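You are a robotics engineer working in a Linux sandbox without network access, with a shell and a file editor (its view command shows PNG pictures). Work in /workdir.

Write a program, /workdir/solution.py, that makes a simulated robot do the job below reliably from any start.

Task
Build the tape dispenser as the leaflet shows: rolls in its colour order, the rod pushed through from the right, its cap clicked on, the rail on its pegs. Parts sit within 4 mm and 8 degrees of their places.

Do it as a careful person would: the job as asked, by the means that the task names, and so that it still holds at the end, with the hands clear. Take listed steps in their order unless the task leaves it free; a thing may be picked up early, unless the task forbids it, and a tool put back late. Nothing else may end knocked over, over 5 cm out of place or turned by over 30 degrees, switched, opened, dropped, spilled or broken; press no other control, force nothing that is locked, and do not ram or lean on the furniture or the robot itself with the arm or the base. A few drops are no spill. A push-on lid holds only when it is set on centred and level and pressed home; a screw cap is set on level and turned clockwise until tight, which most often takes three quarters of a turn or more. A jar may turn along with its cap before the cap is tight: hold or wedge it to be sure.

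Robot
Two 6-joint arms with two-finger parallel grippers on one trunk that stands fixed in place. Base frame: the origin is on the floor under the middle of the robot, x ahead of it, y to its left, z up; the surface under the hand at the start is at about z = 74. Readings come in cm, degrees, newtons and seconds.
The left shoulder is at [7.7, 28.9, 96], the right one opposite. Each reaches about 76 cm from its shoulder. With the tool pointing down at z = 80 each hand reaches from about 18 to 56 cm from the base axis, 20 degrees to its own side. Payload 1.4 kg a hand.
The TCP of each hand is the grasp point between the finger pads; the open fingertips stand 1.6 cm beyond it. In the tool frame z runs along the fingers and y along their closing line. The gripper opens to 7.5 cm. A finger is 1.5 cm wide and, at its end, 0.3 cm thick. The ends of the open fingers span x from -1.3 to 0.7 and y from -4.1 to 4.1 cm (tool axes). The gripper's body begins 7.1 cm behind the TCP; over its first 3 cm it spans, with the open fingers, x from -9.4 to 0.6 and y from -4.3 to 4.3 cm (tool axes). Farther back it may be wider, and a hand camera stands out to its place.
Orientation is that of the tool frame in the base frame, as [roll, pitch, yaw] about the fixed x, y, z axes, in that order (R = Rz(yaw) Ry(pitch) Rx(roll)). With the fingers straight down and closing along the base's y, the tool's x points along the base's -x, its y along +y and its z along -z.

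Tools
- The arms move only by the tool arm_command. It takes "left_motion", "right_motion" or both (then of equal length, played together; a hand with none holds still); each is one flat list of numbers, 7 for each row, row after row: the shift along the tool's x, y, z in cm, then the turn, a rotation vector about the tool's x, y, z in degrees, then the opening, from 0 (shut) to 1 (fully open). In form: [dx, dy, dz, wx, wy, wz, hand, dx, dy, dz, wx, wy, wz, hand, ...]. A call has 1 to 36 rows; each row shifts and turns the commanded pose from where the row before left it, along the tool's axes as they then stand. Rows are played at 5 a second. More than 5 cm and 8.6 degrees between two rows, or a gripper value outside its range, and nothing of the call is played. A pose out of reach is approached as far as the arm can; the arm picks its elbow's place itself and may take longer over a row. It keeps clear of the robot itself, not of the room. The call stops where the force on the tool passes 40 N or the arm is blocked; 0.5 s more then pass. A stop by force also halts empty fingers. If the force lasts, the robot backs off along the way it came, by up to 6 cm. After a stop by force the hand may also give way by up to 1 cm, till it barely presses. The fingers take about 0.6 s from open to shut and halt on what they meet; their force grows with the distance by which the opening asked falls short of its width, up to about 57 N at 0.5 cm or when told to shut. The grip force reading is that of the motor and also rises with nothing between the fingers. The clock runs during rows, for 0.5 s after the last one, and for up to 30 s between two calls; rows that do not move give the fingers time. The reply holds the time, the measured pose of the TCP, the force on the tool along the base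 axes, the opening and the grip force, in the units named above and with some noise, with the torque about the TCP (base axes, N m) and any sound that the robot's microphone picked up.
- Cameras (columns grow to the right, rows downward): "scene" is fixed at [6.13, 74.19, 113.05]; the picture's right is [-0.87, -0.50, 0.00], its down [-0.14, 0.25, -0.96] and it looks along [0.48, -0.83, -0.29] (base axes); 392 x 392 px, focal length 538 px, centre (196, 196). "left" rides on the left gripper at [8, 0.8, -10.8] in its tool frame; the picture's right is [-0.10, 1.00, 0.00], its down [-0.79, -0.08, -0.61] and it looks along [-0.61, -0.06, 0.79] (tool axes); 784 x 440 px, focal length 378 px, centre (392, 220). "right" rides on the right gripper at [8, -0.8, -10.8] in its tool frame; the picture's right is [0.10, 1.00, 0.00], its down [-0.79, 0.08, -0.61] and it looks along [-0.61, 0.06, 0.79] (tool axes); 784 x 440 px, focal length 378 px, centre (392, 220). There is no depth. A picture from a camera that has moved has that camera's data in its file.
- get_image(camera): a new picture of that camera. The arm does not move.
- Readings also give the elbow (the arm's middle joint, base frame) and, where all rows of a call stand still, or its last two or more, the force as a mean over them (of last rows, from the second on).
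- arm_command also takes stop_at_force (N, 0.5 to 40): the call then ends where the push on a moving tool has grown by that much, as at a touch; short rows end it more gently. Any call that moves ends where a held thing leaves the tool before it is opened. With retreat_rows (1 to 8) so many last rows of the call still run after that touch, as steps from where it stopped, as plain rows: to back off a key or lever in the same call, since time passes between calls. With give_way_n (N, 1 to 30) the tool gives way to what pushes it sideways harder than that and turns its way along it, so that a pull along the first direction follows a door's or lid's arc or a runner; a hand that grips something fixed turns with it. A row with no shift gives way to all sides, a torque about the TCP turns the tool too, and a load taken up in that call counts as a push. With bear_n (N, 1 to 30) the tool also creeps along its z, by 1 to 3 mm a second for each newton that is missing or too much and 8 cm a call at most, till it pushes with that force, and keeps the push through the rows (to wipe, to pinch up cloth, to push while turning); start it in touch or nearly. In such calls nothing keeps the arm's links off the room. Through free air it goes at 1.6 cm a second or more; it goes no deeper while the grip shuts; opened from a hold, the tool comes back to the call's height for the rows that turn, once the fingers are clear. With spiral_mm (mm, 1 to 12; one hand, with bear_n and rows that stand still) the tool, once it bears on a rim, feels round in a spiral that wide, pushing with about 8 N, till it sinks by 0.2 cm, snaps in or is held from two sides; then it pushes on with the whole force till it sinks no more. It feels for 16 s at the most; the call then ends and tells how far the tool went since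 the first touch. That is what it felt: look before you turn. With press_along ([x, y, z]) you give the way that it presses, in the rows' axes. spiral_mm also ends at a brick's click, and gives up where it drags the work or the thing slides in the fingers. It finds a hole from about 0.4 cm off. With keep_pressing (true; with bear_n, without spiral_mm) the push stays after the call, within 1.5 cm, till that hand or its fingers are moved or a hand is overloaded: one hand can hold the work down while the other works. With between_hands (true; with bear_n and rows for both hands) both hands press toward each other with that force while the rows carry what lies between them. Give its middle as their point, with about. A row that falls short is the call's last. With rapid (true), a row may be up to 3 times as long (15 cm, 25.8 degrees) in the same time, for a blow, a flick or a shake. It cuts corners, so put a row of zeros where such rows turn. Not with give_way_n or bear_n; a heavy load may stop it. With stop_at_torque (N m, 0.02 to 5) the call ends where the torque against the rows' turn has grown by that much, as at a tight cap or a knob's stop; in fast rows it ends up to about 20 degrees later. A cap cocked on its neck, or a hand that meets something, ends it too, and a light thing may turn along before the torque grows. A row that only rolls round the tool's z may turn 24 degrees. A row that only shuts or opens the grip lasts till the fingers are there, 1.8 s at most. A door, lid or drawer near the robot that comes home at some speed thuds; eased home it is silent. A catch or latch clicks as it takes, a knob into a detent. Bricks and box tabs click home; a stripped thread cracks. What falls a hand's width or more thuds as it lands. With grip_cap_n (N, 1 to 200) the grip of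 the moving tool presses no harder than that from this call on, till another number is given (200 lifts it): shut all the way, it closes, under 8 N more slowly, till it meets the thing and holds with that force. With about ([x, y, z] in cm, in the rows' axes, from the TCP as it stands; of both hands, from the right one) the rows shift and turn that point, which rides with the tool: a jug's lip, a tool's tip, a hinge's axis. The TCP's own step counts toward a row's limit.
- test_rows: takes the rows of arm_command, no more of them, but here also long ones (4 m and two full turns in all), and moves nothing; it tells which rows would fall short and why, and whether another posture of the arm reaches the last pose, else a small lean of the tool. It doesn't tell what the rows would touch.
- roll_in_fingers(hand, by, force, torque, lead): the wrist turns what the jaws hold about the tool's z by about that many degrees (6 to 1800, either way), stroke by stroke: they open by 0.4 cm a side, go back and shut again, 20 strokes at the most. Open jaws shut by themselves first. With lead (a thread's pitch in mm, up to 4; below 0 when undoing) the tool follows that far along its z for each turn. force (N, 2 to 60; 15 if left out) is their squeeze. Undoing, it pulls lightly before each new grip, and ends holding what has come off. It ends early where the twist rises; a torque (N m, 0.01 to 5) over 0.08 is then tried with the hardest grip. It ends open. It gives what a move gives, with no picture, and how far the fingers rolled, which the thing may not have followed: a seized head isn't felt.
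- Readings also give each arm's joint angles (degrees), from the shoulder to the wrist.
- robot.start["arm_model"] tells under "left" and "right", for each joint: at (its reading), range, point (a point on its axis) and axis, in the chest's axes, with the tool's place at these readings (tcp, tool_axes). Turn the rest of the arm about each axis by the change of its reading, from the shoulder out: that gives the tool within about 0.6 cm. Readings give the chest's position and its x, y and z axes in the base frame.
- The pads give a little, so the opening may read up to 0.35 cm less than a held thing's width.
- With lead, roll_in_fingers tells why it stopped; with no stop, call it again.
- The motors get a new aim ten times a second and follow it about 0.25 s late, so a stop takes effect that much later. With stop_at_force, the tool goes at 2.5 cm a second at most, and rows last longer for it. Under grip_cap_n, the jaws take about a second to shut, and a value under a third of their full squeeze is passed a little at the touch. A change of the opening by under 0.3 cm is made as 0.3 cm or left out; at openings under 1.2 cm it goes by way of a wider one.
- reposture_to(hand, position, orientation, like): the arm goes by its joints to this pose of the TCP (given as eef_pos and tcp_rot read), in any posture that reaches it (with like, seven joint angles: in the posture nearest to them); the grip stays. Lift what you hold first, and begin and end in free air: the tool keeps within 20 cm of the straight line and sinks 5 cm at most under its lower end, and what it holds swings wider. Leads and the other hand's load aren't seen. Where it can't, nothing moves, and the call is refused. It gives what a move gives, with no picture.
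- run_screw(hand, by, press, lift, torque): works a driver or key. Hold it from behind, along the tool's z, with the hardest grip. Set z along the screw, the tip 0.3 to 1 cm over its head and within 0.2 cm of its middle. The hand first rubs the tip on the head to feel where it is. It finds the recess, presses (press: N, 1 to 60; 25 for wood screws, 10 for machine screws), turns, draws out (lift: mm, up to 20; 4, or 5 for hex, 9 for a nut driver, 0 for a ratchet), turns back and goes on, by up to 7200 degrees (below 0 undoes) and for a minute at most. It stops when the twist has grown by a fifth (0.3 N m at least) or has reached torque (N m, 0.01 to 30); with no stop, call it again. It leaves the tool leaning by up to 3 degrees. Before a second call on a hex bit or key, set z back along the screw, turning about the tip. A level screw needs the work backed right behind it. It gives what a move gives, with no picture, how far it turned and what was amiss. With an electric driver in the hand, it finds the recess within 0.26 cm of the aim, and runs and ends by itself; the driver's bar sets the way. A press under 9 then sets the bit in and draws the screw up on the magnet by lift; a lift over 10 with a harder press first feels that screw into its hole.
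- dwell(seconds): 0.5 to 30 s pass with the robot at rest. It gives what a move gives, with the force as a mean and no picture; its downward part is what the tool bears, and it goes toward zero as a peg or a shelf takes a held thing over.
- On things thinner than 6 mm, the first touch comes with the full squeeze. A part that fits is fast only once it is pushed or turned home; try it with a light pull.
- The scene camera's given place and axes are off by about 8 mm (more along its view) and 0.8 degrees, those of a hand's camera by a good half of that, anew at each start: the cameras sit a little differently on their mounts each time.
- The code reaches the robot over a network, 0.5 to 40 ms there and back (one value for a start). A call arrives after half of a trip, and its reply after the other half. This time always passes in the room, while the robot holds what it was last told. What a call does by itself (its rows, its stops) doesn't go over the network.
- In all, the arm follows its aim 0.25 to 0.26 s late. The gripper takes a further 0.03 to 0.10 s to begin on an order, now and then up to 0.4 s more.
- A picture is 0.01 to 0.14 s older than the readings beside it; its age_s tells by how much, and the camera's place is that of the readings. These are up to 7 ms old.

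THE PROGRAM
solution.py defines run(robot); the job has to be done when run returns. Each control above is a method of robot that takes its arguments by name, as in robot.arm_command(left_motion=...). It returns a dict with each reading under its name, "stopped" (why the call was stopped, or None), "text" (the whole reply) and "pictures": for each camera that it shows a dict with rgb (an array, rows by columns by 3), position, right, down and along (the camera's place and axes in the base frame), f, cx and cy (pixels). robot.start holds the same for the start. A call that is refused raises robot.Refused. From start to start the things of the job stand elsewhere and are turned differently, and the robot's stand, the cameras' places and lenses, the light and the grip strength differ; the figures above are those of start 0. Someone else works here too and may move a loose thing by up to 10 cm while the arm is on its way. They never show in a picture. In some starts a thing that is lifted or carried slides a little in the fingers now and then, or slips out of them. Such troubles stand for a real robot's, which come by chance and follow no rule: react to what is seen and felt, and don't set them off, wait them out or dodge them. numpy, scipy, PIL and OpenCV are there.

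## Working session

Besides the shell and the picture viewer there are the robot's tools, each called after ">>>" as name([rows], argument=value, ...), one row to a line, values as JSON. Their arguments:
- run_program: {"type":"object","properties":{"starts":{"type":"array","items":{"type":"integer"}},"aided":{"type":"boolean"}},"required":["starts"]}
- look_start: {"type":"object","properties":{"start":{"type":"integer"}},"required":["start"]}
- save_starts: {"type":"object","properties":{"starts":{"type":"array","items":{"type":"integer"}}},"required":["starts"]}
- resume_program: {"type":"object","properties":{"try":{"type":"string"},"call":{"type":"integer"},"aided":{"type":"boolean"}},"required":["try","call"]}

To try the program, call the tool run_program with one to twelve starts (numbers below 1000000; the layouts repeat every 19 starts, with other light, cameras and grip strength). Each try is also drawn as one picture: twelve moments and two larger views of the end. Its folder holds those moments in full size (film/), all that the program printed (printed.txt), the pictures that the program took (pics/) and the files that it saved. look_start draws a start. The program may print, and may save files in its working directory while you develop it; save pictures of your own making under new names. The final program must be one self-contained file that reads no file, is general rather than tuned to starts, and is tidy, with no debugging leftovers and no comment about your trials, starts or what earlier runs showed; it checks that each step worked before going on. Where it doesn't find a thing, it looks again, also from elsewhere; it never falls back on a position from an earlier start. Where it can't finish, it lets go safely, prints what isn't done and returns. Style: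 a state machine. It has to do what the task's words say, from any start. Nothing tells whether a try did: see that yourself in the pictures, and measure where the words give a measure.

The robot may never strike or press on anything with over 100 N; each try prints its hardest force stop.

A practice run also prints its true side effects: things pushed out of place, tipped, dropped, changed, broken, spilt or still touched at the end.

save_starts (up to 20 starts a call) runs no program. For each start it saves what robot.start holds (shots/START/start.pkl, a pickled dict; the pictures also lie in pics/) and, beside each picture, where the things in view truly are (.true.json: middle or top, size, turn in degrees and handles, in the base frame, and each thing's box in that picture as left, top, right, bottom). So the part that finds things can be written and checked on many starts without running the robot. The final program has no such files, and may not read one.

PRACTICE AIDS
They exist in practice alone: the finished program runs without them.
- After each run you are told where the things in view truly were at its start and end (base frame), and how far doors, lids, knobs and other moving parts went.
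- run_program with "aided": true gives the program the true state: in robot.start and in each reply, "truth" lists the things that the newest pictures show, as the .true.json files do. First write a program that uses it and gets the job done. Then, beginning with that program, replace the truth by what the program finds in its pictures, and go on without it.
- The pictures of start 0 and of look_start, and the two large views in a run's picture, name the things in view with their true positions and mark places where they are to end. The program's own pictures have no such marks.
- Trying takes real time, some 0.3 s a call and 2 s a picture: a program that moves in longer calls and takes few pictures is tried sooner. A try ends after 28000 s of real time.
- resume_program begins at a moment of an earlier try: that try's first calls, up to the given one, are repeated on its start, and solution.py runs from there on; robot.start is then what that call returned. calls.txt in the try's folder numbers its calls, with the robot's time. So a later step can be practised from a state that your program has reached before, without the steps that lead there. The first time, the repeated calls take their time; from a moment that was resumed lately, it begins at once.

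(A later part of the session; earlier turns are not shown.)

View /workdir/v/a.png

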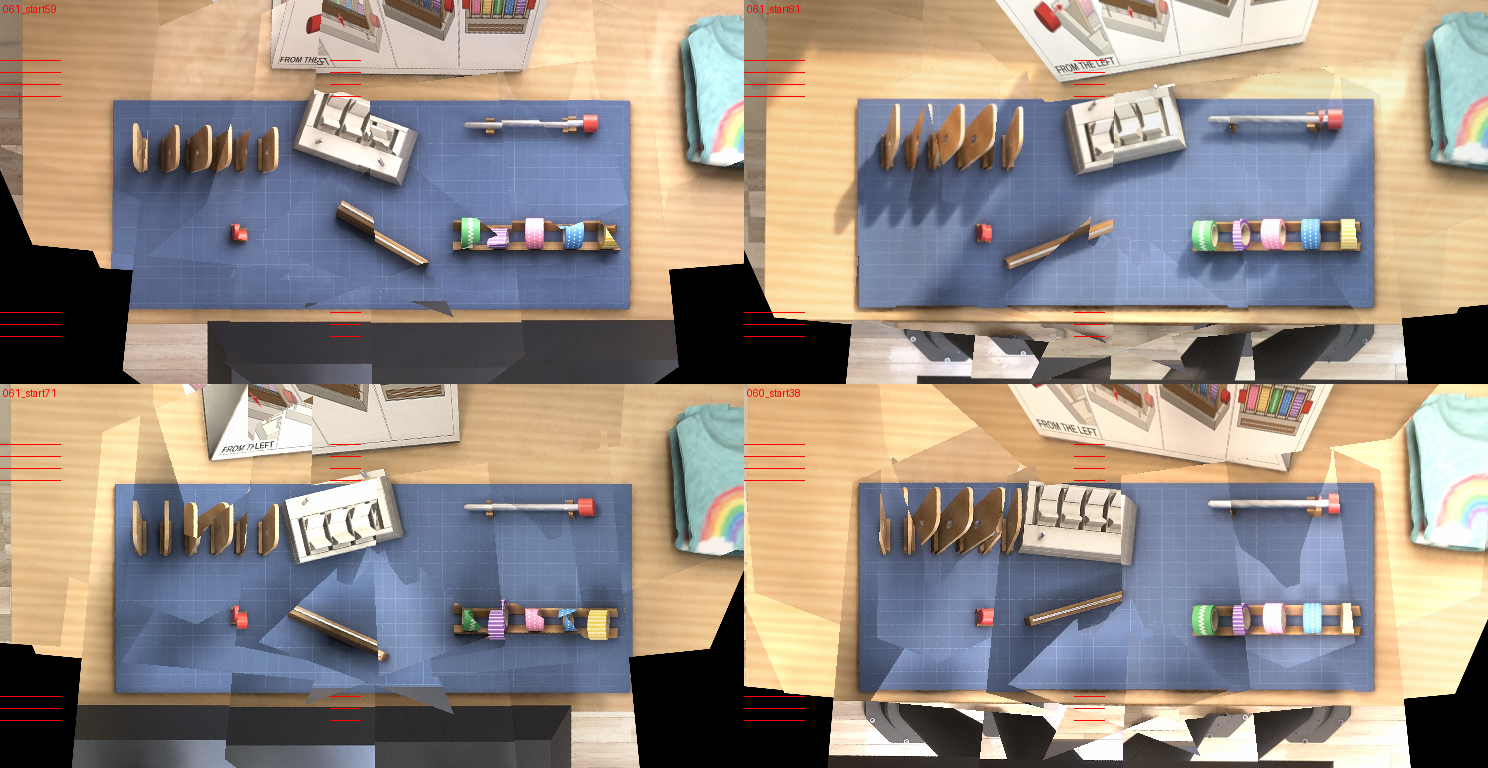

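```bash
cd /workdir && wc -l src/* && cat src/a_head* src/e_parts*
```

```text
   190 src/a_head.py
   151 src/b_kin.py
   236 src/c_view.py
   161 src/d_fit.py
   128 src/e_parts.py
   320 src/f_arm.py
    83 src/g_find.py
   182 src/h_scene.py
   311 src/i_hands.py
   485 src/j_job.py
  2247 total
"""Builds the washi tape dispenser from its leaflet with two soft arms.

All lengths are in cm. Work is done in the frame of the blue board: origin in the middle of
its top, x away from the robot, y to the left. The board's printed grid gives the true pose
of a hand camera in every picture, and the parts are located by fitting their outlines.
"""
import collections
import contextlib
import itertools

import cv2
import numpy as np
from scipy.spatial import ConvexHull

EYE = np.eye(3)
X, Y, Z = EYE


np.set_printoptions(precision=2, suppress=True, linewidth=200)  #dev
LOG, KEEP, TRACE = [], [], []  #dev
def note(*a): LOG.append(" ".join("%.2f" % x if isinstance(x, float) else str(x) for x in a))  #dev
class Trouble(Exception):
    """A step did not work; the state machine looks again and decides what to do."""


# ---------------------------------------------------------------- geometry

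def cross(a, b):
    return np.array([a[1] * b[2] - a[2] * b[1], a[2] * b[0] - a[0] * b[2], a[0] * b[1] - a[1] * b[0]])


def unit(v):
    return v / max(np.linalg.norm(v), 1e-12)


def turn(w):
    """Rotation matrix of a rotation vector in radians."""
    return cv2.Rodrigues(np.asarray(w, float))[0]


def rotvec(R):
    w = np.array([R[2, 1] - R[1, 2], R[0, 2] - R[2, 0], R[1, 0] - R[0, 1]]) / 2
    s, c = np.linalg.norm(w), (np.trace(R) - 1) / 2
    if s < 1e-3 and c < 0:
        return cv2.Rodrigues(np.ascontiguousarray(R))[0].ravel()
    return w * (np.arctan2(s, c) / s if s > 1e-9 else 1.0)


def frame(R=EYE, p=(0, 0, 0)):
    T = np.eye(4)
    T[:3, :3], T[:3, 3] = R, p
    return T


def shift(x=0.0, y=0.0, z=0.0):
    return frame(p=(x, y, z))


def spin(axis, degrees):
    return frame(turn(np.asarray(axis) * np.radians(degrees)))


def flat(x, y, yaw, z=0.0):
    return shift(x, y, z) @ spin(Z, yaw)


def inverse(T):
    return frame(T[:3, :3].T, -T[:3, :3].T @ T[:3, 3])


def apply(T, points):
    return np.asarray(points, float) @ T[:3, :3].T + T[:3, 3]


def difference(A, B):
    """Shift and rotation vector, in the outer axes, that take pose A to pose B."""
    return np.concatenate([B[:3, 3] - A[:3, 3], rotvec(B[:3, :3] @ A[:3, :3].T)])


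def nudge(T, d):
    return frame(turn(d[3:]) @ T[:3, :3], T[:3, 3] + d[:3])


def apart(A, B):
    """Distance in cm and angle in degrees between two poses."""
    d = difference(A, B)
    return np.linalg.norm(d[:3]), np.degrees(np.linalg.norm(d[3:]))


def between(A, B, speed):
    """Poses on the straight way from A to B, one for each row of a move at that speed in cm/s."""
    way, (far, angle) = difference(A, B), apart(A, B)
    return [nudge(A, s * way) for s in np.linspace(0, 1, int(max(far * 5 / speed, angle / 4)) + 2)[1:]]


def yaw_of(T):
    return np.degrees(np.arctan2(-T[0, 1], T[1, 1]))


def levelled(T):
    """The pose turned about its own y axis till its x axis is level."""
    return T @ spin(Y, np.degrees(np.arctan2(T[2, 0], T[2, 2])))


def wrap(degrees, period=360.0):
    return (degrees + period / 2) % period - period / 2


def angle_about(axis, a, b):
    return np.arctan2(axis @ cross(a, b), a @ b - (a @ axis) * (b @ axis))


def square_up(M):
    u, _, v = np.linalg.svd(np.asarray(M, float))
    return u @ v


def box(x, y, z):
    return np.array(list(itertools.product(x, y, z)), float)


def ring(radius, y, count=24, centre=(0.0, 0.0)):
    """Points of a circle about an axis along y."""
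    a = np.arange(count) * 2 * np.pi / count
    return np.c_[centre[0] + radius * np.cos(a), np.full(count, y), centre[1] + radius * np.sin(a)]


def drum(radius, y0, y1, count=24):
    return np.vstack([ring(radius, y0, count), ring(radius, y1, count)])


class Solid:
    """A convex body."""

    def __init__(self, points):
        points = np.asarray(points, float)
        hull = ConvexHull(points)
        self.points = points[hull.vertices]
        self.planes = np.unique(hull.equations.round(5), axis=0)
        self.centre = self.points.mean(0)
        self.radius = np.linalg.norm(self.points - self.centre, axis=1).max()
        edges = [points[hull.simplices[i, k - 1]] - points[hull.simplices[i, k - 2]]
                 for i, row in enumerate(hull.neighbors) for k, j in enumerate(row)
                 if hull.equations[i, :3] @ hull.equations[j, :3] < 0.9999]
        directions = []
        for edge in map(unit, sorted(edges, key=lambda e: -e @ e)):
            if len(directions) < 6 and all(abs(edge @ d) < 0.999 for d in directions):
                directions.append(edge)
        self.directions = np.array(directions)

    def gap(self, other, pose):
        """Lower bound of the distance to another body at a pose in this one's frame; negative in overlap."""
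        R = pose[:3, :3]
        crossed = np.cross(self.directions[:, None], other.directions @ R.T).reshape(-1, 3)
        lengths = np.linalg.norm(crossed, axis=1)
        points = apply(pose, other.points)
        axes = np.vstack([self.planes[:, :3], other.planes[:, :3] @ R.T, unit(points.mean(0) - self.centre),
                          crossed[lengths > 0.05] / lengths[lengths > 0.05, None]])
        mine, theirs = self.points @ axes.T, points @ axes.T
        return max((theirs.min(0) - mine.max(0)).max(), (mine.min(0) - theirs.max(0)).max())

    def blocks(self, eye, points, margin):
        """Which of the sight lines from the eye to the points pass through the body."""
        height = self.planes[:, :3] @ eye + self.planes[:, 3] - margin
        rate = (points - eye) @ self.planes[:, :3].T
        t = -height / np.where(np.abs(rate) < 1e-9, 1e-9, rate)
        enter = np.where(rate < 0, t, 0).max(1)
        leave = np.where(rate >= 0, t, 1).min(1)
        return enter < leave


def clearance(these, those, enough=3.0):
    """The least distance between two lists of (solid, pose), or `enough` if it is more."""
    if not these or not those:
        return enough
    a, b = (np.array([[*apply(T, s.centre), s.radius] for s, T in group]) for group in (these, those))
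    bounds = np.linalg.norm(a[:, None, :3] - b[:, :3], axis=2) - a[:, None, 3] - b[:, 3]
    least = enough
    for i, j in zip(*np.unravel_index(np.argsort(bounds, axis=None), bounds.shape)):
        if bounds[i, j] >= least:
            break
        relative = inverse(these[i][1]) @ those[j][1]
        for one, other, T in ((these[i][0], those[j][0], relative), (those[j][0], these[i][0], inverse(relative))):
            if (one.planes @ np.r_[apply(T, other.centre), 1]).max() - other.radius >= least:
                break
        else:
            least = min(least, these[i][0].gap(those[j][0], relative))
    return least


# ---------------------------------------------------------------- the hand and the parts

OPEN = 7.5
FINGER_BACK = [(0.57, 0.3, 1.45), (0.57, 0.36, 0.92), (0.57, 0.6, -0.18), (0.57, 0.73, -0.88), (0.57, 0.95, -1.58),
               (0.57, 1.4, -2.58), (0.57, 1.8, -3.58), (0.57, 2.2, -4.58), (0.57, 2.42, -5.08)]
FINGER_BLADE = [(-0.68, 0.03, 1.5), (-1.08, 0.05, 1.12), (-1.53, 0.06, 0.59), (-2.18, 0.08, -0.03),
                (-2.73, 0.11, -0.73), (-3.38, 0.15, -1.38), (-4.08, 0.2, -2.23)]
FINGER = [[(x, y, z) for z, far, thick in levels for x, y in ((0.6, 0), (0.6, thick), (far, 0), (far, 0.3))]
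          for levels in ([(1.6, -0.55, 0.3), (-1.2, -3.3, 0.8)], [(-1.2, -3.3, 0.8), (-5.2, -7.0, 2.5), (-7.1, -9.4, 2.6)])]
FINGER_SOLIDS = {side: [Solid(np.array(points) * [1, side, 1]) for points in FINGER] for side in (1, -1)}
PALM = Solid(box((-9.4, 0.65), (-5.6, 5.6), (-10.5, -6.5)))
WRIST = Solid(apply(shift(x=-4.4) @ spin(X, 90), drum(3.8, -22, -10, 8)))
FOREARM = Solid(box((-26, 4), (-4, 4), (-5, 5)))
CAMERA = Solid(np.vstack([box((7.0, 10.2), (-2, 2), (-13.4, -10)), box((-2,), (-1, 1), (-13.4, -11.5))]))


def finger_solids(tool, width):
    return [(solid, tool @ shift(y=side * width / 2)) for side in (1, -1) for solid in FINGER_SOLIDS[side]]


def hand_solids(tool, width):
    return finger_solids(tool, width) + [(PALM, tool), (WRIST, tool), (CAMERA, tool)]


def finger_outline(width):
    borders = []
    for side in (1, -1):
        back, blade = (np.array(path) * [1, side, 1] + side * width / 2 * Y for path in (FINGER_BACK, FINGER_BLADE))
        borders += [(back[::-side], X), (blade[::side], -side * Y)]
    return Shape("dark", [PALM.points - 9 * Z], borders=borders, spacing=0.15)


def rectangle(x, y, z):
    return closed(np.array([(-x, -y, z), (x, -y, z), (x, y, z), (-x, y, z)], float))


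def bores(radius, half, sides=(1, -1)):
    return [(closed(ring(radius, side * half)[::side]), side * Y) for side in sides]


# Every part's frame has y along the rod and z up, as the part sits in the finished dispenser.
DECK, PITCH, AXIS_X, AXIS_Z, PEG_X, PEG_Y = 2.6, 3.42, 1.2, 5.12, -3.6, 7.5
TOP, ROLL_Z = AXIS_Z + 3.7, 5.02
SLOTS = PITCH * (2.5 - np.arange(6))
CRADLES = PITCH * (2 - np.arange(5))
ROD_SEAT, CAP_SEAT, RAIL_SEAT = shift(AXIS_X, -0.3, AXIS_Z), shift(AXIS_X, 9.95, AXIS_Z), shift(PEG_X, 0, DECK + 1.3)

# How far a part can be from where it is expected, along (cm) and about (degrees) its own axes.
LEAN, HINGE = (0.12, 0.04, 0.1, 4, 0.5, 0.5), (0, 0, -3.1)   # a divider in its slot, and the point it leans about
THREADED = (0.1, 0.4, 0.15, 0.4, 0, 0.4)                     # the rod in the holes
CAPPED = (0.1, 0.5, 0.15, 4, 0, 2)                           # the cap on the rod
CARRIED = (0.3, 0.3, 0.3, 1.5, 0, 1.5)                       # the rod in the other hand
CRADLED = (0.15, 0.25, 0.15, 2, 0, 2)                        # a roll between its dividers
SEATED = (0.1, 0.2, 0.1, 1.5, 1, 0.5)                        # any other part that is in its place


def base_shape():
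    wings = [[(AXIS_X + side * x, y + d, DECK + z) for x, z in ((0.9, 0), (2.25, 1.25), (2.47, 1.0), (1.5, 0))
              for d in (-1.25, 1.25)] for y in CRADLES for side in (1, -1)]
    pegs = [box((PEG_X - 0.3, PEG_X + 0.3), (y - 0.3, y + 0.3), (DECK, 4.1)) for y in (PEG_Y, -PEG_Y)]
    borders = [(rectangle(4.8, 10.0, DECK - 0.02), Z), ([(-1.75, -8.7, DECK), (-1.75, 8.7, DECK)], Z),
               ([(-4.8, 10, 0.02), (-4.8, -10, 0.02)], -X)]
    borders += [([(AXIS_X - 0.8 * side, y + 0.35 * side, DECK), (AXIS_X + 0.8 * side, y + 0.35 * side, DECK)], Z)
                for y in SLOTS for side in (1, -1)]
    return Shape("white", [box((-4.8, 4.8), (-10, 10), (0, DECK))] + wings + pegs, borders=borders)


def divider_shape():
    corner = 1.4 * np.array([(np.cos(a), np.sin(a)) for a in np.radians(np.arange(0, 91, 18))]) + (1.4, 2.3)
    body = [(side * x, y, z) for x, z in [*corner, (2.8, -3.7)] for side in (1, -1) for y in (-0.25, 0.25)]
    return Shape("wood", [body], outlined=[0], borders=bores(0.6, 0.25), spacing=0.15)


def roll_shape(colour):
    return Shape(colour, [drum(2.2, -1.25, 1.25, 32)], outlined=[0], borders=bores(1.67, 1.25), spacing=0.2)


BASE, DIVIDER = base_shape(), divider_shape()
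CAP = Shape("red", [np.vstack([drum(1.2, -1.1, 0.95), ring(1.05, 1.1)])],
            outlined=[0], borders=bores(0.5, 1.1, [-1, -1]), spacing=0.1)
RAIL = Shape("wood", [box((-0.7, 0.7), (-9, 9), (-1.3, 1.3)), box((-0.15, 0.15), (-8.8, 8.8), (1.3, 1.7))], outlined=[0])
ROD = Shape(("red", "steel"), [np.vstack([ring(1.05, -10.7), drum(1.2, -10.55, -8.52)]),
                               np.vstack([drum(0.5, -8.52, 10.1), ring(0.25, 10.7)])],
            outlined=[0, 1], spacing=0.2)
ROLL_COLOURS = ("pink", "yellow", "green", "blue", "purple")

# The ways in which each part can rest: its pose over the mat, the turns to try, and the error of such a guess.
HALF_TURN, FULL_TURN = np.arange(0, 180, 5), np.arange(0, 360, 5)
BASE_RESTS = [(shift(), HALF_TURN, (0.7, 0.7, 0, 0, 0, 4))]
DIVIDER_RESTS = [(shift(z=3.7), (0,), (0.8, 0.4, 0.03, 0.5, 0, 2)),
                 (shift(z=3.7), HALF_TURN[::3], (0.5, 0.4, 0.05, 5, 0, 6)),
                 (shift(z=0.25) @ spin(X, 90), FULL_TURN[::3], (0.4, 0.01, 0.4, 0.2, 8, 0.2)),
                 (shift(z=1.0) @ spin(X, 90), FULL_TURN[::3], (0.4, 0.4, 0.4, 6, 8, 6)),
                 (shift(z=4.0) @ spin(X, 90), FULL_TURN[::3], (0.4, 0.4, 0.4, 8, 8, 8)),
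                 (shift(z=5.7), HALF_TURN[::3], (0.5, 0.5, 0.5, 12, 3, 6))]
ROLL_RESTS = [(shift(z=2.4), (0,), (0.8, 0.4, 0.08, 0, 0, 3)),
              (shift(z=2.25), HALF_TURN[::3], (0.5, 0.4, 0.1, 0, 0, 9)),
              (shift(z=1.25) @ spin(X, 90), (0,), (0.4, 0.05, 0.4, 1, 0, 1)),
              (shift(z=2.2) @ spin(X, 90), (0,), (0.4, 0.5, 0.4, 15, 0, 15)),
              (shift(z=10.1) @ spin(X, 90), (0,), (0.4, 0.3, 0.4, 8, 0, 8))]
CAP_RESTS = [(shift(z=1.3), FULL_TURN[:18:3], (0.4, 0.4, 0.1, 0, 0, 12)),
             (shift(z=1.1) @ spin(X, 90), (0,), (0.4, 0.03, 0.4, 0, 0, 0))]
ROD_RESTS = [(shift(z=1.4), FULL_TURN, (0.5, 0.7, 0.02, 0.1, 0, 3)),
             (shift(z=0.87) @ spin(X, -2.1), FULL_TURN, (0.5, 0.7, 0.1, 1, 0, 3))]
RAIL_RESTS = [(shift(z=1.3), HALF_TURN, (0.5, 0.7, 0, 0, 0, 3)),
              (shift(z=0.7) @ spin(Y, 90), FULL_TURN, (0, 0.7, 0.5, 3, 0, 0))]


class Part:
    """A part and what is known of it: its pose on the board and, once built in, its seat on the base.

    Twins are the turns that leave it the same; guises those that leave its outline the same.
    `laid` tells in which of its rests it is put on the bare mat.
    """

    def __init__(self, name, shape, rests, twins=(), guises=(), rack=None, laid=0):
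        self.name, self.shape, self.rests, self.laid = name, shape, rests, rests[laid]
        self.rack = rack and box((-rack[0], rack[0]), (-rack[1], rack[1]), (0, rack[2]))
        self.twins, self.guises = [shift(), *twins], [shift(), *guises]
        self.pose, self.spread, self.seat, self.place, self.round = None, None, None, None, False

    def alike(self):
        """The poses that it may as well be said to have."""
        if self.round and abs(self.pose[2, 1]) > 0.7:
            return [self.pose @ spin(Y, angle) for angle in range(0, 360, 30)]
        return [(levelled(self.pose) if self.round else self.pose) @ twin for twin in self.twins]
```

```bash
cd /workdir && cat src/g_find* src/h_scene*
```

```text
# ---------------------------------------------------------------- finding things

CELL = 0.5
PRINTED_HUES = {"pink": 67, "yellow": 329, "green": 266, "blue": 183, "purple": 106}


def occupancy(views, points, colour):
    """For each point: it has that colour in the pictures that see it, and none shows the mat behind it."""
    total, count, empty = np.zeros((3, len(points)), np.float32)
    for view in views:
        uv, eye = view.project(points), view.pose[:3, 3]
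        seen = sample(view.clear(), uv) * ((points - eye) @ view.pose[:3, 2] > 3)
        behind = eye + (points - eye) * eye[2] / np.maximum(eye[2] - points[:, 2:], 0.1)
        like_table = (colour == "wood") & (np.abs(behind[:, :2]) > BOARD).any(1)
        total += seen * sample(view.map(colour), uv) * (1 - 0.4 * like_table)
        empty = np.maximum(empty, seen * sample(view.map("mat"), uv))
        count += seen
    return total / np.maximum(count, 1) * (1 - empty)


def template(shape, rest):
    """Weighted probes (point, colour, weight) inside and round a shape that lies in a resting pose."""
    probes = []
    for solid, colour in zip(shape.solids, shape.colours):
        points = apply(rest, solid.points)
        low, high = points.min(0), points.max(0)
        counts = np.clip((high - low) / 0.7, 1, np.clip((high - low) / 1.5, 2, 7)).astype(int)
        xs, ys, zs = (np.linspace(a, b, 2 * count + 1)[1::2] for a, b, count in zip(low, high, counts))
        inside = box(xs, ys, zs)
        inside[:, :2] += (inside[:, :2] - (low + high)[:2] / 2) * 0.1
        zs = zs[len(zs) // 2:]
        around = np.vstack([box((low[0] - 1, high[0] + 1), ys, zs), box(xs, (low[1] - 1, high[1] + 1), zs)])
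        probes += [(p, colour, 1 / len(inside)) for p in inside] + [(p, colour, -0.8 / len(around)) for p in around]
    return probes


def candidates(views, shape, rest, yaws, count, taken):
    """The likeliest poses of a shape that rests somewhere on the board, best first."""
    xs, ys = (np.arange(-half + CELL, half, CELL) for half in BOARD)
    plane, layers, pad = box(xs, ys, (0,)), {}, 30
    probes = template(shape, rest)
    for point, colour, _ in probes:
        key = colour, round(point[2] / CELL)
        if key not in layers:
            layers[key] = np.pad(occupancy(views, plane + key[1] * CELL * Z, colour).reshape(len(xs), len(ys)), pad)
    scores = np.zeros((len(yaws), len(xs), len(ys)), np.float32)
    for score, yaw in zip(scores, yaws):
        cells = np.rint(apply(spin(Z, yaw), [p for p, _, _ in probes]) / CELL).astype(int)
        for (i, j, k), (_, colour, weight) in zip(cells + [pad, pad, 0], probes):
            score += weight / len(shape.colours) * layers[colour, k][i:i + len(xs), j:j + len(ys)]
    best, found = scores.max(0), []
    for points in (apply(pose, solid.points) for solid, pose in taken):
        if points[:, 2].max() > rest[2, 3] + 0.2:
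            cv2.fillConvexPoly(best, cv2.convexHull(np.rint((points[:, 1::-1] - (ys[0], xs[0])) / CELL).astype(np.int32)), 0)
    while len(found) < count and best.max() > 0.15:
        i, j = np.unravel_index(best.argmax(), best.shape)
        found.append(flat(xs[i], ys[j], yaws[scores[:, i, j].argmax()]) @ rest)
        best[max(i - 3, 0):i + 4, max(j - 3, 0):j + 4] = 0
    return found


def leaflet_order(view):
    """The rolls' colours, left to right, as the leaflet's plan shows them between the rod's red ends; None if unclear."""
    red = cv2.morphologyEx((view.map("red") * view.clear() > 0.5).astype(np.uint8), cv2.MORPH_OPEN, square(3))
    _, _, stats, centres = cv2.connectedComponentsWithStats(red)
    shades, readings = np.dstack([view.warm, view.tint]), []
    for left, right in itertools.permutations(centres[1:][np.argsort(-stats[1:, 4])[:20]] + 0.5, 2):
        along = right - left
        across, middles = along[::-1] * [1, -1], (left + right) / 2 - CRADLES[:, None] / 19.9 * along
        rightward = view.pose[:3, :2] @ along
        if -rightward[1] < max(50, 0.8 * np.linalg.norm(along)):
            continue
        paper = np.median(sample(shades, np.vstack([middles + k * across for k in (-0.4, -0.3, 0.3, 0.4)])), axis=0)
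        warm, tint = (np.mean([sample(shades, middles + k * across) for k in (-0.05, 0, 0.05)], axis=0) - paper).T
        if np.hypot(warm, tint).min() > 0.15:
            hues = np.degrees(np.arctan2(tint, warm))
            readings += [(np.abs(wrap(hues - [PRINTED_HUES[colour] for colour in order])).max(), order)
                         for order in itertools.permutations(ROLL_COLOURS)]
    error, order = min(readings, default=(180, None))
    note("leaflet", error, order)  #dev
    return order if error < 25 else None


# ---------------------------------------------------------------- the scene

LEAFLET = Solid([(x + 0.25 * z, y, z) for x in (19.5, 32) for y in (-32, 30) for z in (-1, 29)])
BESIDE = [Solid(box((-17, 32), (side * 47, side * 75), (-1, 6))) for side in (1, -1)]
TRUNK = [Solid(box((-20, 13), (-45, 45), (60, 89))), Solid(box((-20, 10), (-45, 45), (89, 105)))]


def lowest(bodies):
    return min(apply(T, solid.points)[:, 2].min() for solid, T in bodies)


def highest(bodies):
    return max(apply(T, solid.points)[:, 2].max() for solid, T in bodies)


class Scene:
    """Both arms and what is known of the things round them."""

    def __init__(self, robot):
        self.left, self.right = self.arms = Arm(robot, "left"), Arm(robot, "right")
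        self.racks = []
        self.base = Part("base", BASE, BASE_RESTS, guises=[spin(Z, 180)])
        rolled = [spin(Z, yaw) @ spin(Y, angle) for angle in (0, 15, 30) for yaw in (0, 180)][1:]
        self.rolls = [Part(colour + " roll", roll_shape(colour), ROLL_RESTS, rolled, rack=(2.4, 2.8, 1.3), laid=1)
                      for colour in ROLL_COLOURS]
        self.rod = Part("rod", ROD, ROD_RESTS, rack=(1.0, 8.0, 1.4), laid=1)
        self.cap = Part("cap", CAP, CAP_RESTS, guises=[spin(Z, a) for a in (90, 180, 270)], rack=(1.3, 1.3, 0.7))
        self.dividers = [Part("divider", DIVIDER, DIVIDER_RESTS, [spin(Z, 180)], rack=(3.2, 0.9, 0.95), laid=2)
                         for _ in SLOTS]
        self.rail = Part("rail", RAIL, RAIL_RESTS, [spin(Z, 180)])
        for part in (*self.rolls, self.rod, self.cap):
            part.round = True
        self.parts = [self.base, *self.rolls, self.rod, self.cap, *self.dividers, self.rail]

    def other(self, arm):
        return self.right if arm is self.left else self.left

    def bodies(self, without=(), racks=True):
        """The solids of all parts whose place is known, and of the racks."""
        return [body for part in self.parts if part.pose is not None and part not in without
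                for body in part.shape.at(part.pose)] + self.racks * racks

    def room(self, arm, q, width=None, load=None, alone=False, enough=2.0):
        """The clearance of an arm in a posture, with its load or with a given (part, hold)."""
        part, hold = load or (arm.load, arm.hold)
        *hand, forearm = arm.solids(q, width)
        hand += part.shape.at(arm.cal.pose(q, arm.slack) @ hold) if part else []
        fixed = [(solid, np.eye(4)) for solid in (LEAFLET, *BESIDE)]
        least = clearance(hand + [forearm], self.bodies([part]) + fixed, min(lowest(hand), enough))
        if not alone:
            least = clearance(hand + [forearm], self.other(arm).solids(), least + 2) - 2
        return clearance(hand, [(solid, arm.cal.robot) for solid in TRUNK], least + 1.5) - 1.5

    def height(self, arm, q):
        """How far the fingers or their load are over the mat."""
        tool = arm.cal.pose(q, arm.slack)
        return lowest(finger_solids(tool, arm.width) + (arm.load.shape.at(tool @ arm.hold) if arm.load else []))

    def passable(self, arm, route, width, margin):
        """Whether the swings from posture to posture keep clear, and high except near their two ends."""
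        ends = [(arm.kin.forward(q)[:3, 3], self.room(arm, q, width), self.height(arm, q)) for q in (route[0], route[-1])]
        for a, b in zip(route, route[1:]):
            far, angle = apart(arm.kin.forward(a), arm.kin.forward(b))
            for s in np.linspace(0, 1, int(far / 1.5 + angle / 6) + 3)[1:]:
                q, need, high = a + s * (b - a), margin, 9.5
                for tip, room, height in ends:
                    away = arm.kin.forward(q)[:3, 3] - tip
                    need = min(need, room - 0.25 + 0.15 * np.linalg.norm(away))
                    high = min(high, height - 2.5 + np.linalg.norm(away[:2]))
                if self.height(arm, q) < high or self.room(arm, q, width, enough=need + 0.1) < need:
                    return False
        return True

    def nearest(self, arm, pose):
        """A posture in free air at this pose, or as near to it as the arm reaches."""
        easy = apply(arm.cal.robot, (31, 26 * arm.side, 93))
        for s in np.linspace(0, 1, 11):
            q = arm.joints(frame(pose[:3, :3], pose[:3, 3] + s * (easy - pose[:3, 3])))
            if q is not None and self.room(arm, q) > 1.5:
                return q
        return None

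    def travel(self, arm, goal, opening=None):
        """Swings an arm to a posture, over whatever is in the way."""
        if goal is None:
            raise Trouble("a pose is out of reach")
        width = max(arm.width, opening or 0)
        here, there = arm.pose, arm.cal.pose(goal, arm.slack)
        routes, detours = [[]], []
        for height in (10.5, 14, 18):
            up, over = (self.nearest(arm, shift(z=max(height - self.height(arm, q), 0)) @ T)
                        for q, T in ((arm.q, here), (goal, there)))
            routes += [[up], [over], [up, over]]
            if up is not None and over is not None:
                halfway = shift(z=7) @ arm.cal.pose((up + over) / 2, arm.slack)
                detours += [[up, self.nearest(arm, pose), over] for pose in (halfway, self.parked(arm))]
        for margin, route in itertools.product((1.5, 0.8), routes + detours):
            if all(q is not None for q in route) and self.passable(arm, [arm.q, *route, goal], width, margin):
                stopped = arm.swing(*route, goal, opening=opening)
                if stopped:
                    raise Trouble("the %s arm was stopped on its way: %s" % (arm.hand, stopped))
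                return
        raise Trouble("the %s arm has no clear way" % arm.hand)

    def parked(self, arm):
        return arm.cal.robot @ shift(27, 36 * arm.side, 96) @ tool_axes(-30 * arm.side)

    def park(self, arm):
        q = self.nearest(arm, self.parked(arm))
        if q is None or np.abs(q - arm.q).max() > 5:
            self.travel(arm, q)

    def watch(self, arm, target, yaw, pitch, distance, origin=None):
        """Brings a camera to where it has a point of the base, or of another frame, in the clear part of its picture."""
        origin = self.base.pose if origin is None else origin
        axes = (origin @ tool_axes(yaw, pitch))[:3, :3]
        eye = apply(origin, target) - distance * axes @ arm.mount[:3, :3] @ unit(np.array([0, -0.3, 1]))
        self.travel(arm, self.nearest(arm, frame(axes, eye - axes @ arm.mount[:3, 3])), None if arm.load else 0)

    def spot(self, x, y, yaw=0.0):
        """A pose on the mat, given by its place before the robot."""
        return flat(*apply(self.left.cal.robot, (x, y, 0))[:2], yaw)

    def look(self, arm, free=True):
        view = arm.look(free)
        view.fingers += self.other(arm).solids()
        KEEP.append(dict(jpg=cv2.imencode('.png', view.raw.astype(np.uint8))[1], f=view.f, pose=view.pose, fixed=view.fixed, tool=view.tool, width=arm.width, hand=arm.hand, parts=[p.pose for p in self.parts]))  #dev
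        note('look', len(KEEP) - 1, arm.hand, view.fixed, arm.cal.rest[:3], arm.reply['time'])  #dev
        return view

    def fit(self, part, expected, spread, views, pivot=(0, 0, 0)):
        spread = np.array(spread) * [1, 1, 1, 1, not part.round, 1]
        riders = [rider for rider in self.parts if rider.seat is not None and part is self.base]
        others = self.bodies([part, *riders]) + [body for rider in riders for body in rider.shape.at(expected @ rider.seat)]
        return Fit(part.shape, expected, spread, views, others, pivot)

    def book(self, part, pose):
        part.pose = pose
        if part.seat is not None:
            part.seat = inverse(self.base.pose) @ pose

    def set_base(self, pose):
        self.base.pose = pose
        for part in self.parts:
            if part.seat is not None:
                part.pose = None if pose is None else pose @ part.seat

    def best_guise(self, part, guess, spread, views):
        return max((self.fit(part, guess @ guise, spread, views) for guise in part.guises),
                   key=lambda fit: (fit.support - 0.6) * fit.count if fit.support > 0.6 else fit.support - 0.6)

    def lost(self):
        return [part for part in self.parts if part.pose is None and part.seat is None]

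    def search(self, views, least):
        """Finds in these pictures the parts whose place is not known; each find explains what it hides."""
        fresh = []
        for threshold in (0.75, 0.64, 0.6, least, least):
            for shape in dict.fromkeys(part.shape for part in self.lost()):
                fresh += self.search_shape(shape, views, threshold)
                self.set_base(self.base.pose)
        for part in fresh:
            part.pose = self.fit(part, part.pose, np.array(part.spread) / 2, views).pose
        self.set_base(self.base.pose)

    def search_shape(self, shape, views, threshold):
        missing = [part for part in self.lost() if part.shape is shape]
        found, finds, part = [], [], missing[0]
        for unusual, (rest, yaws, spread) in enumerate(part.rests):
            count = (2 if unusual else 6) + 2 * len(missing)
            for guess in candidates(views, shape, rest, yaws, count, self.bodies(racks=False)):
                fit = self.best_guise(part, guess, spread, views)
                found += [(fit.support - 0.08 * bool(unusual), fit.pose, spread)] * (fit.count > 50)
        for support, pose, spread in sorted(found, key=lambda item: -item[0]):
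            others = self.bodies([self.base] * int(pose[2, 3] > DECK + 1.2), racks=False)
            if missing and support > threshold and clearance(shape.at(pose), others, 0) > -0.25:
                finds.append(missing.pop())
                finds[-1].pose, finds[-1].spread, finds[-1].place = pose, spread, None
                note("found", part.name, pose[:3, 3], round(yaw_of(pose), 1), support, threshold)  #dev
        return finds
```

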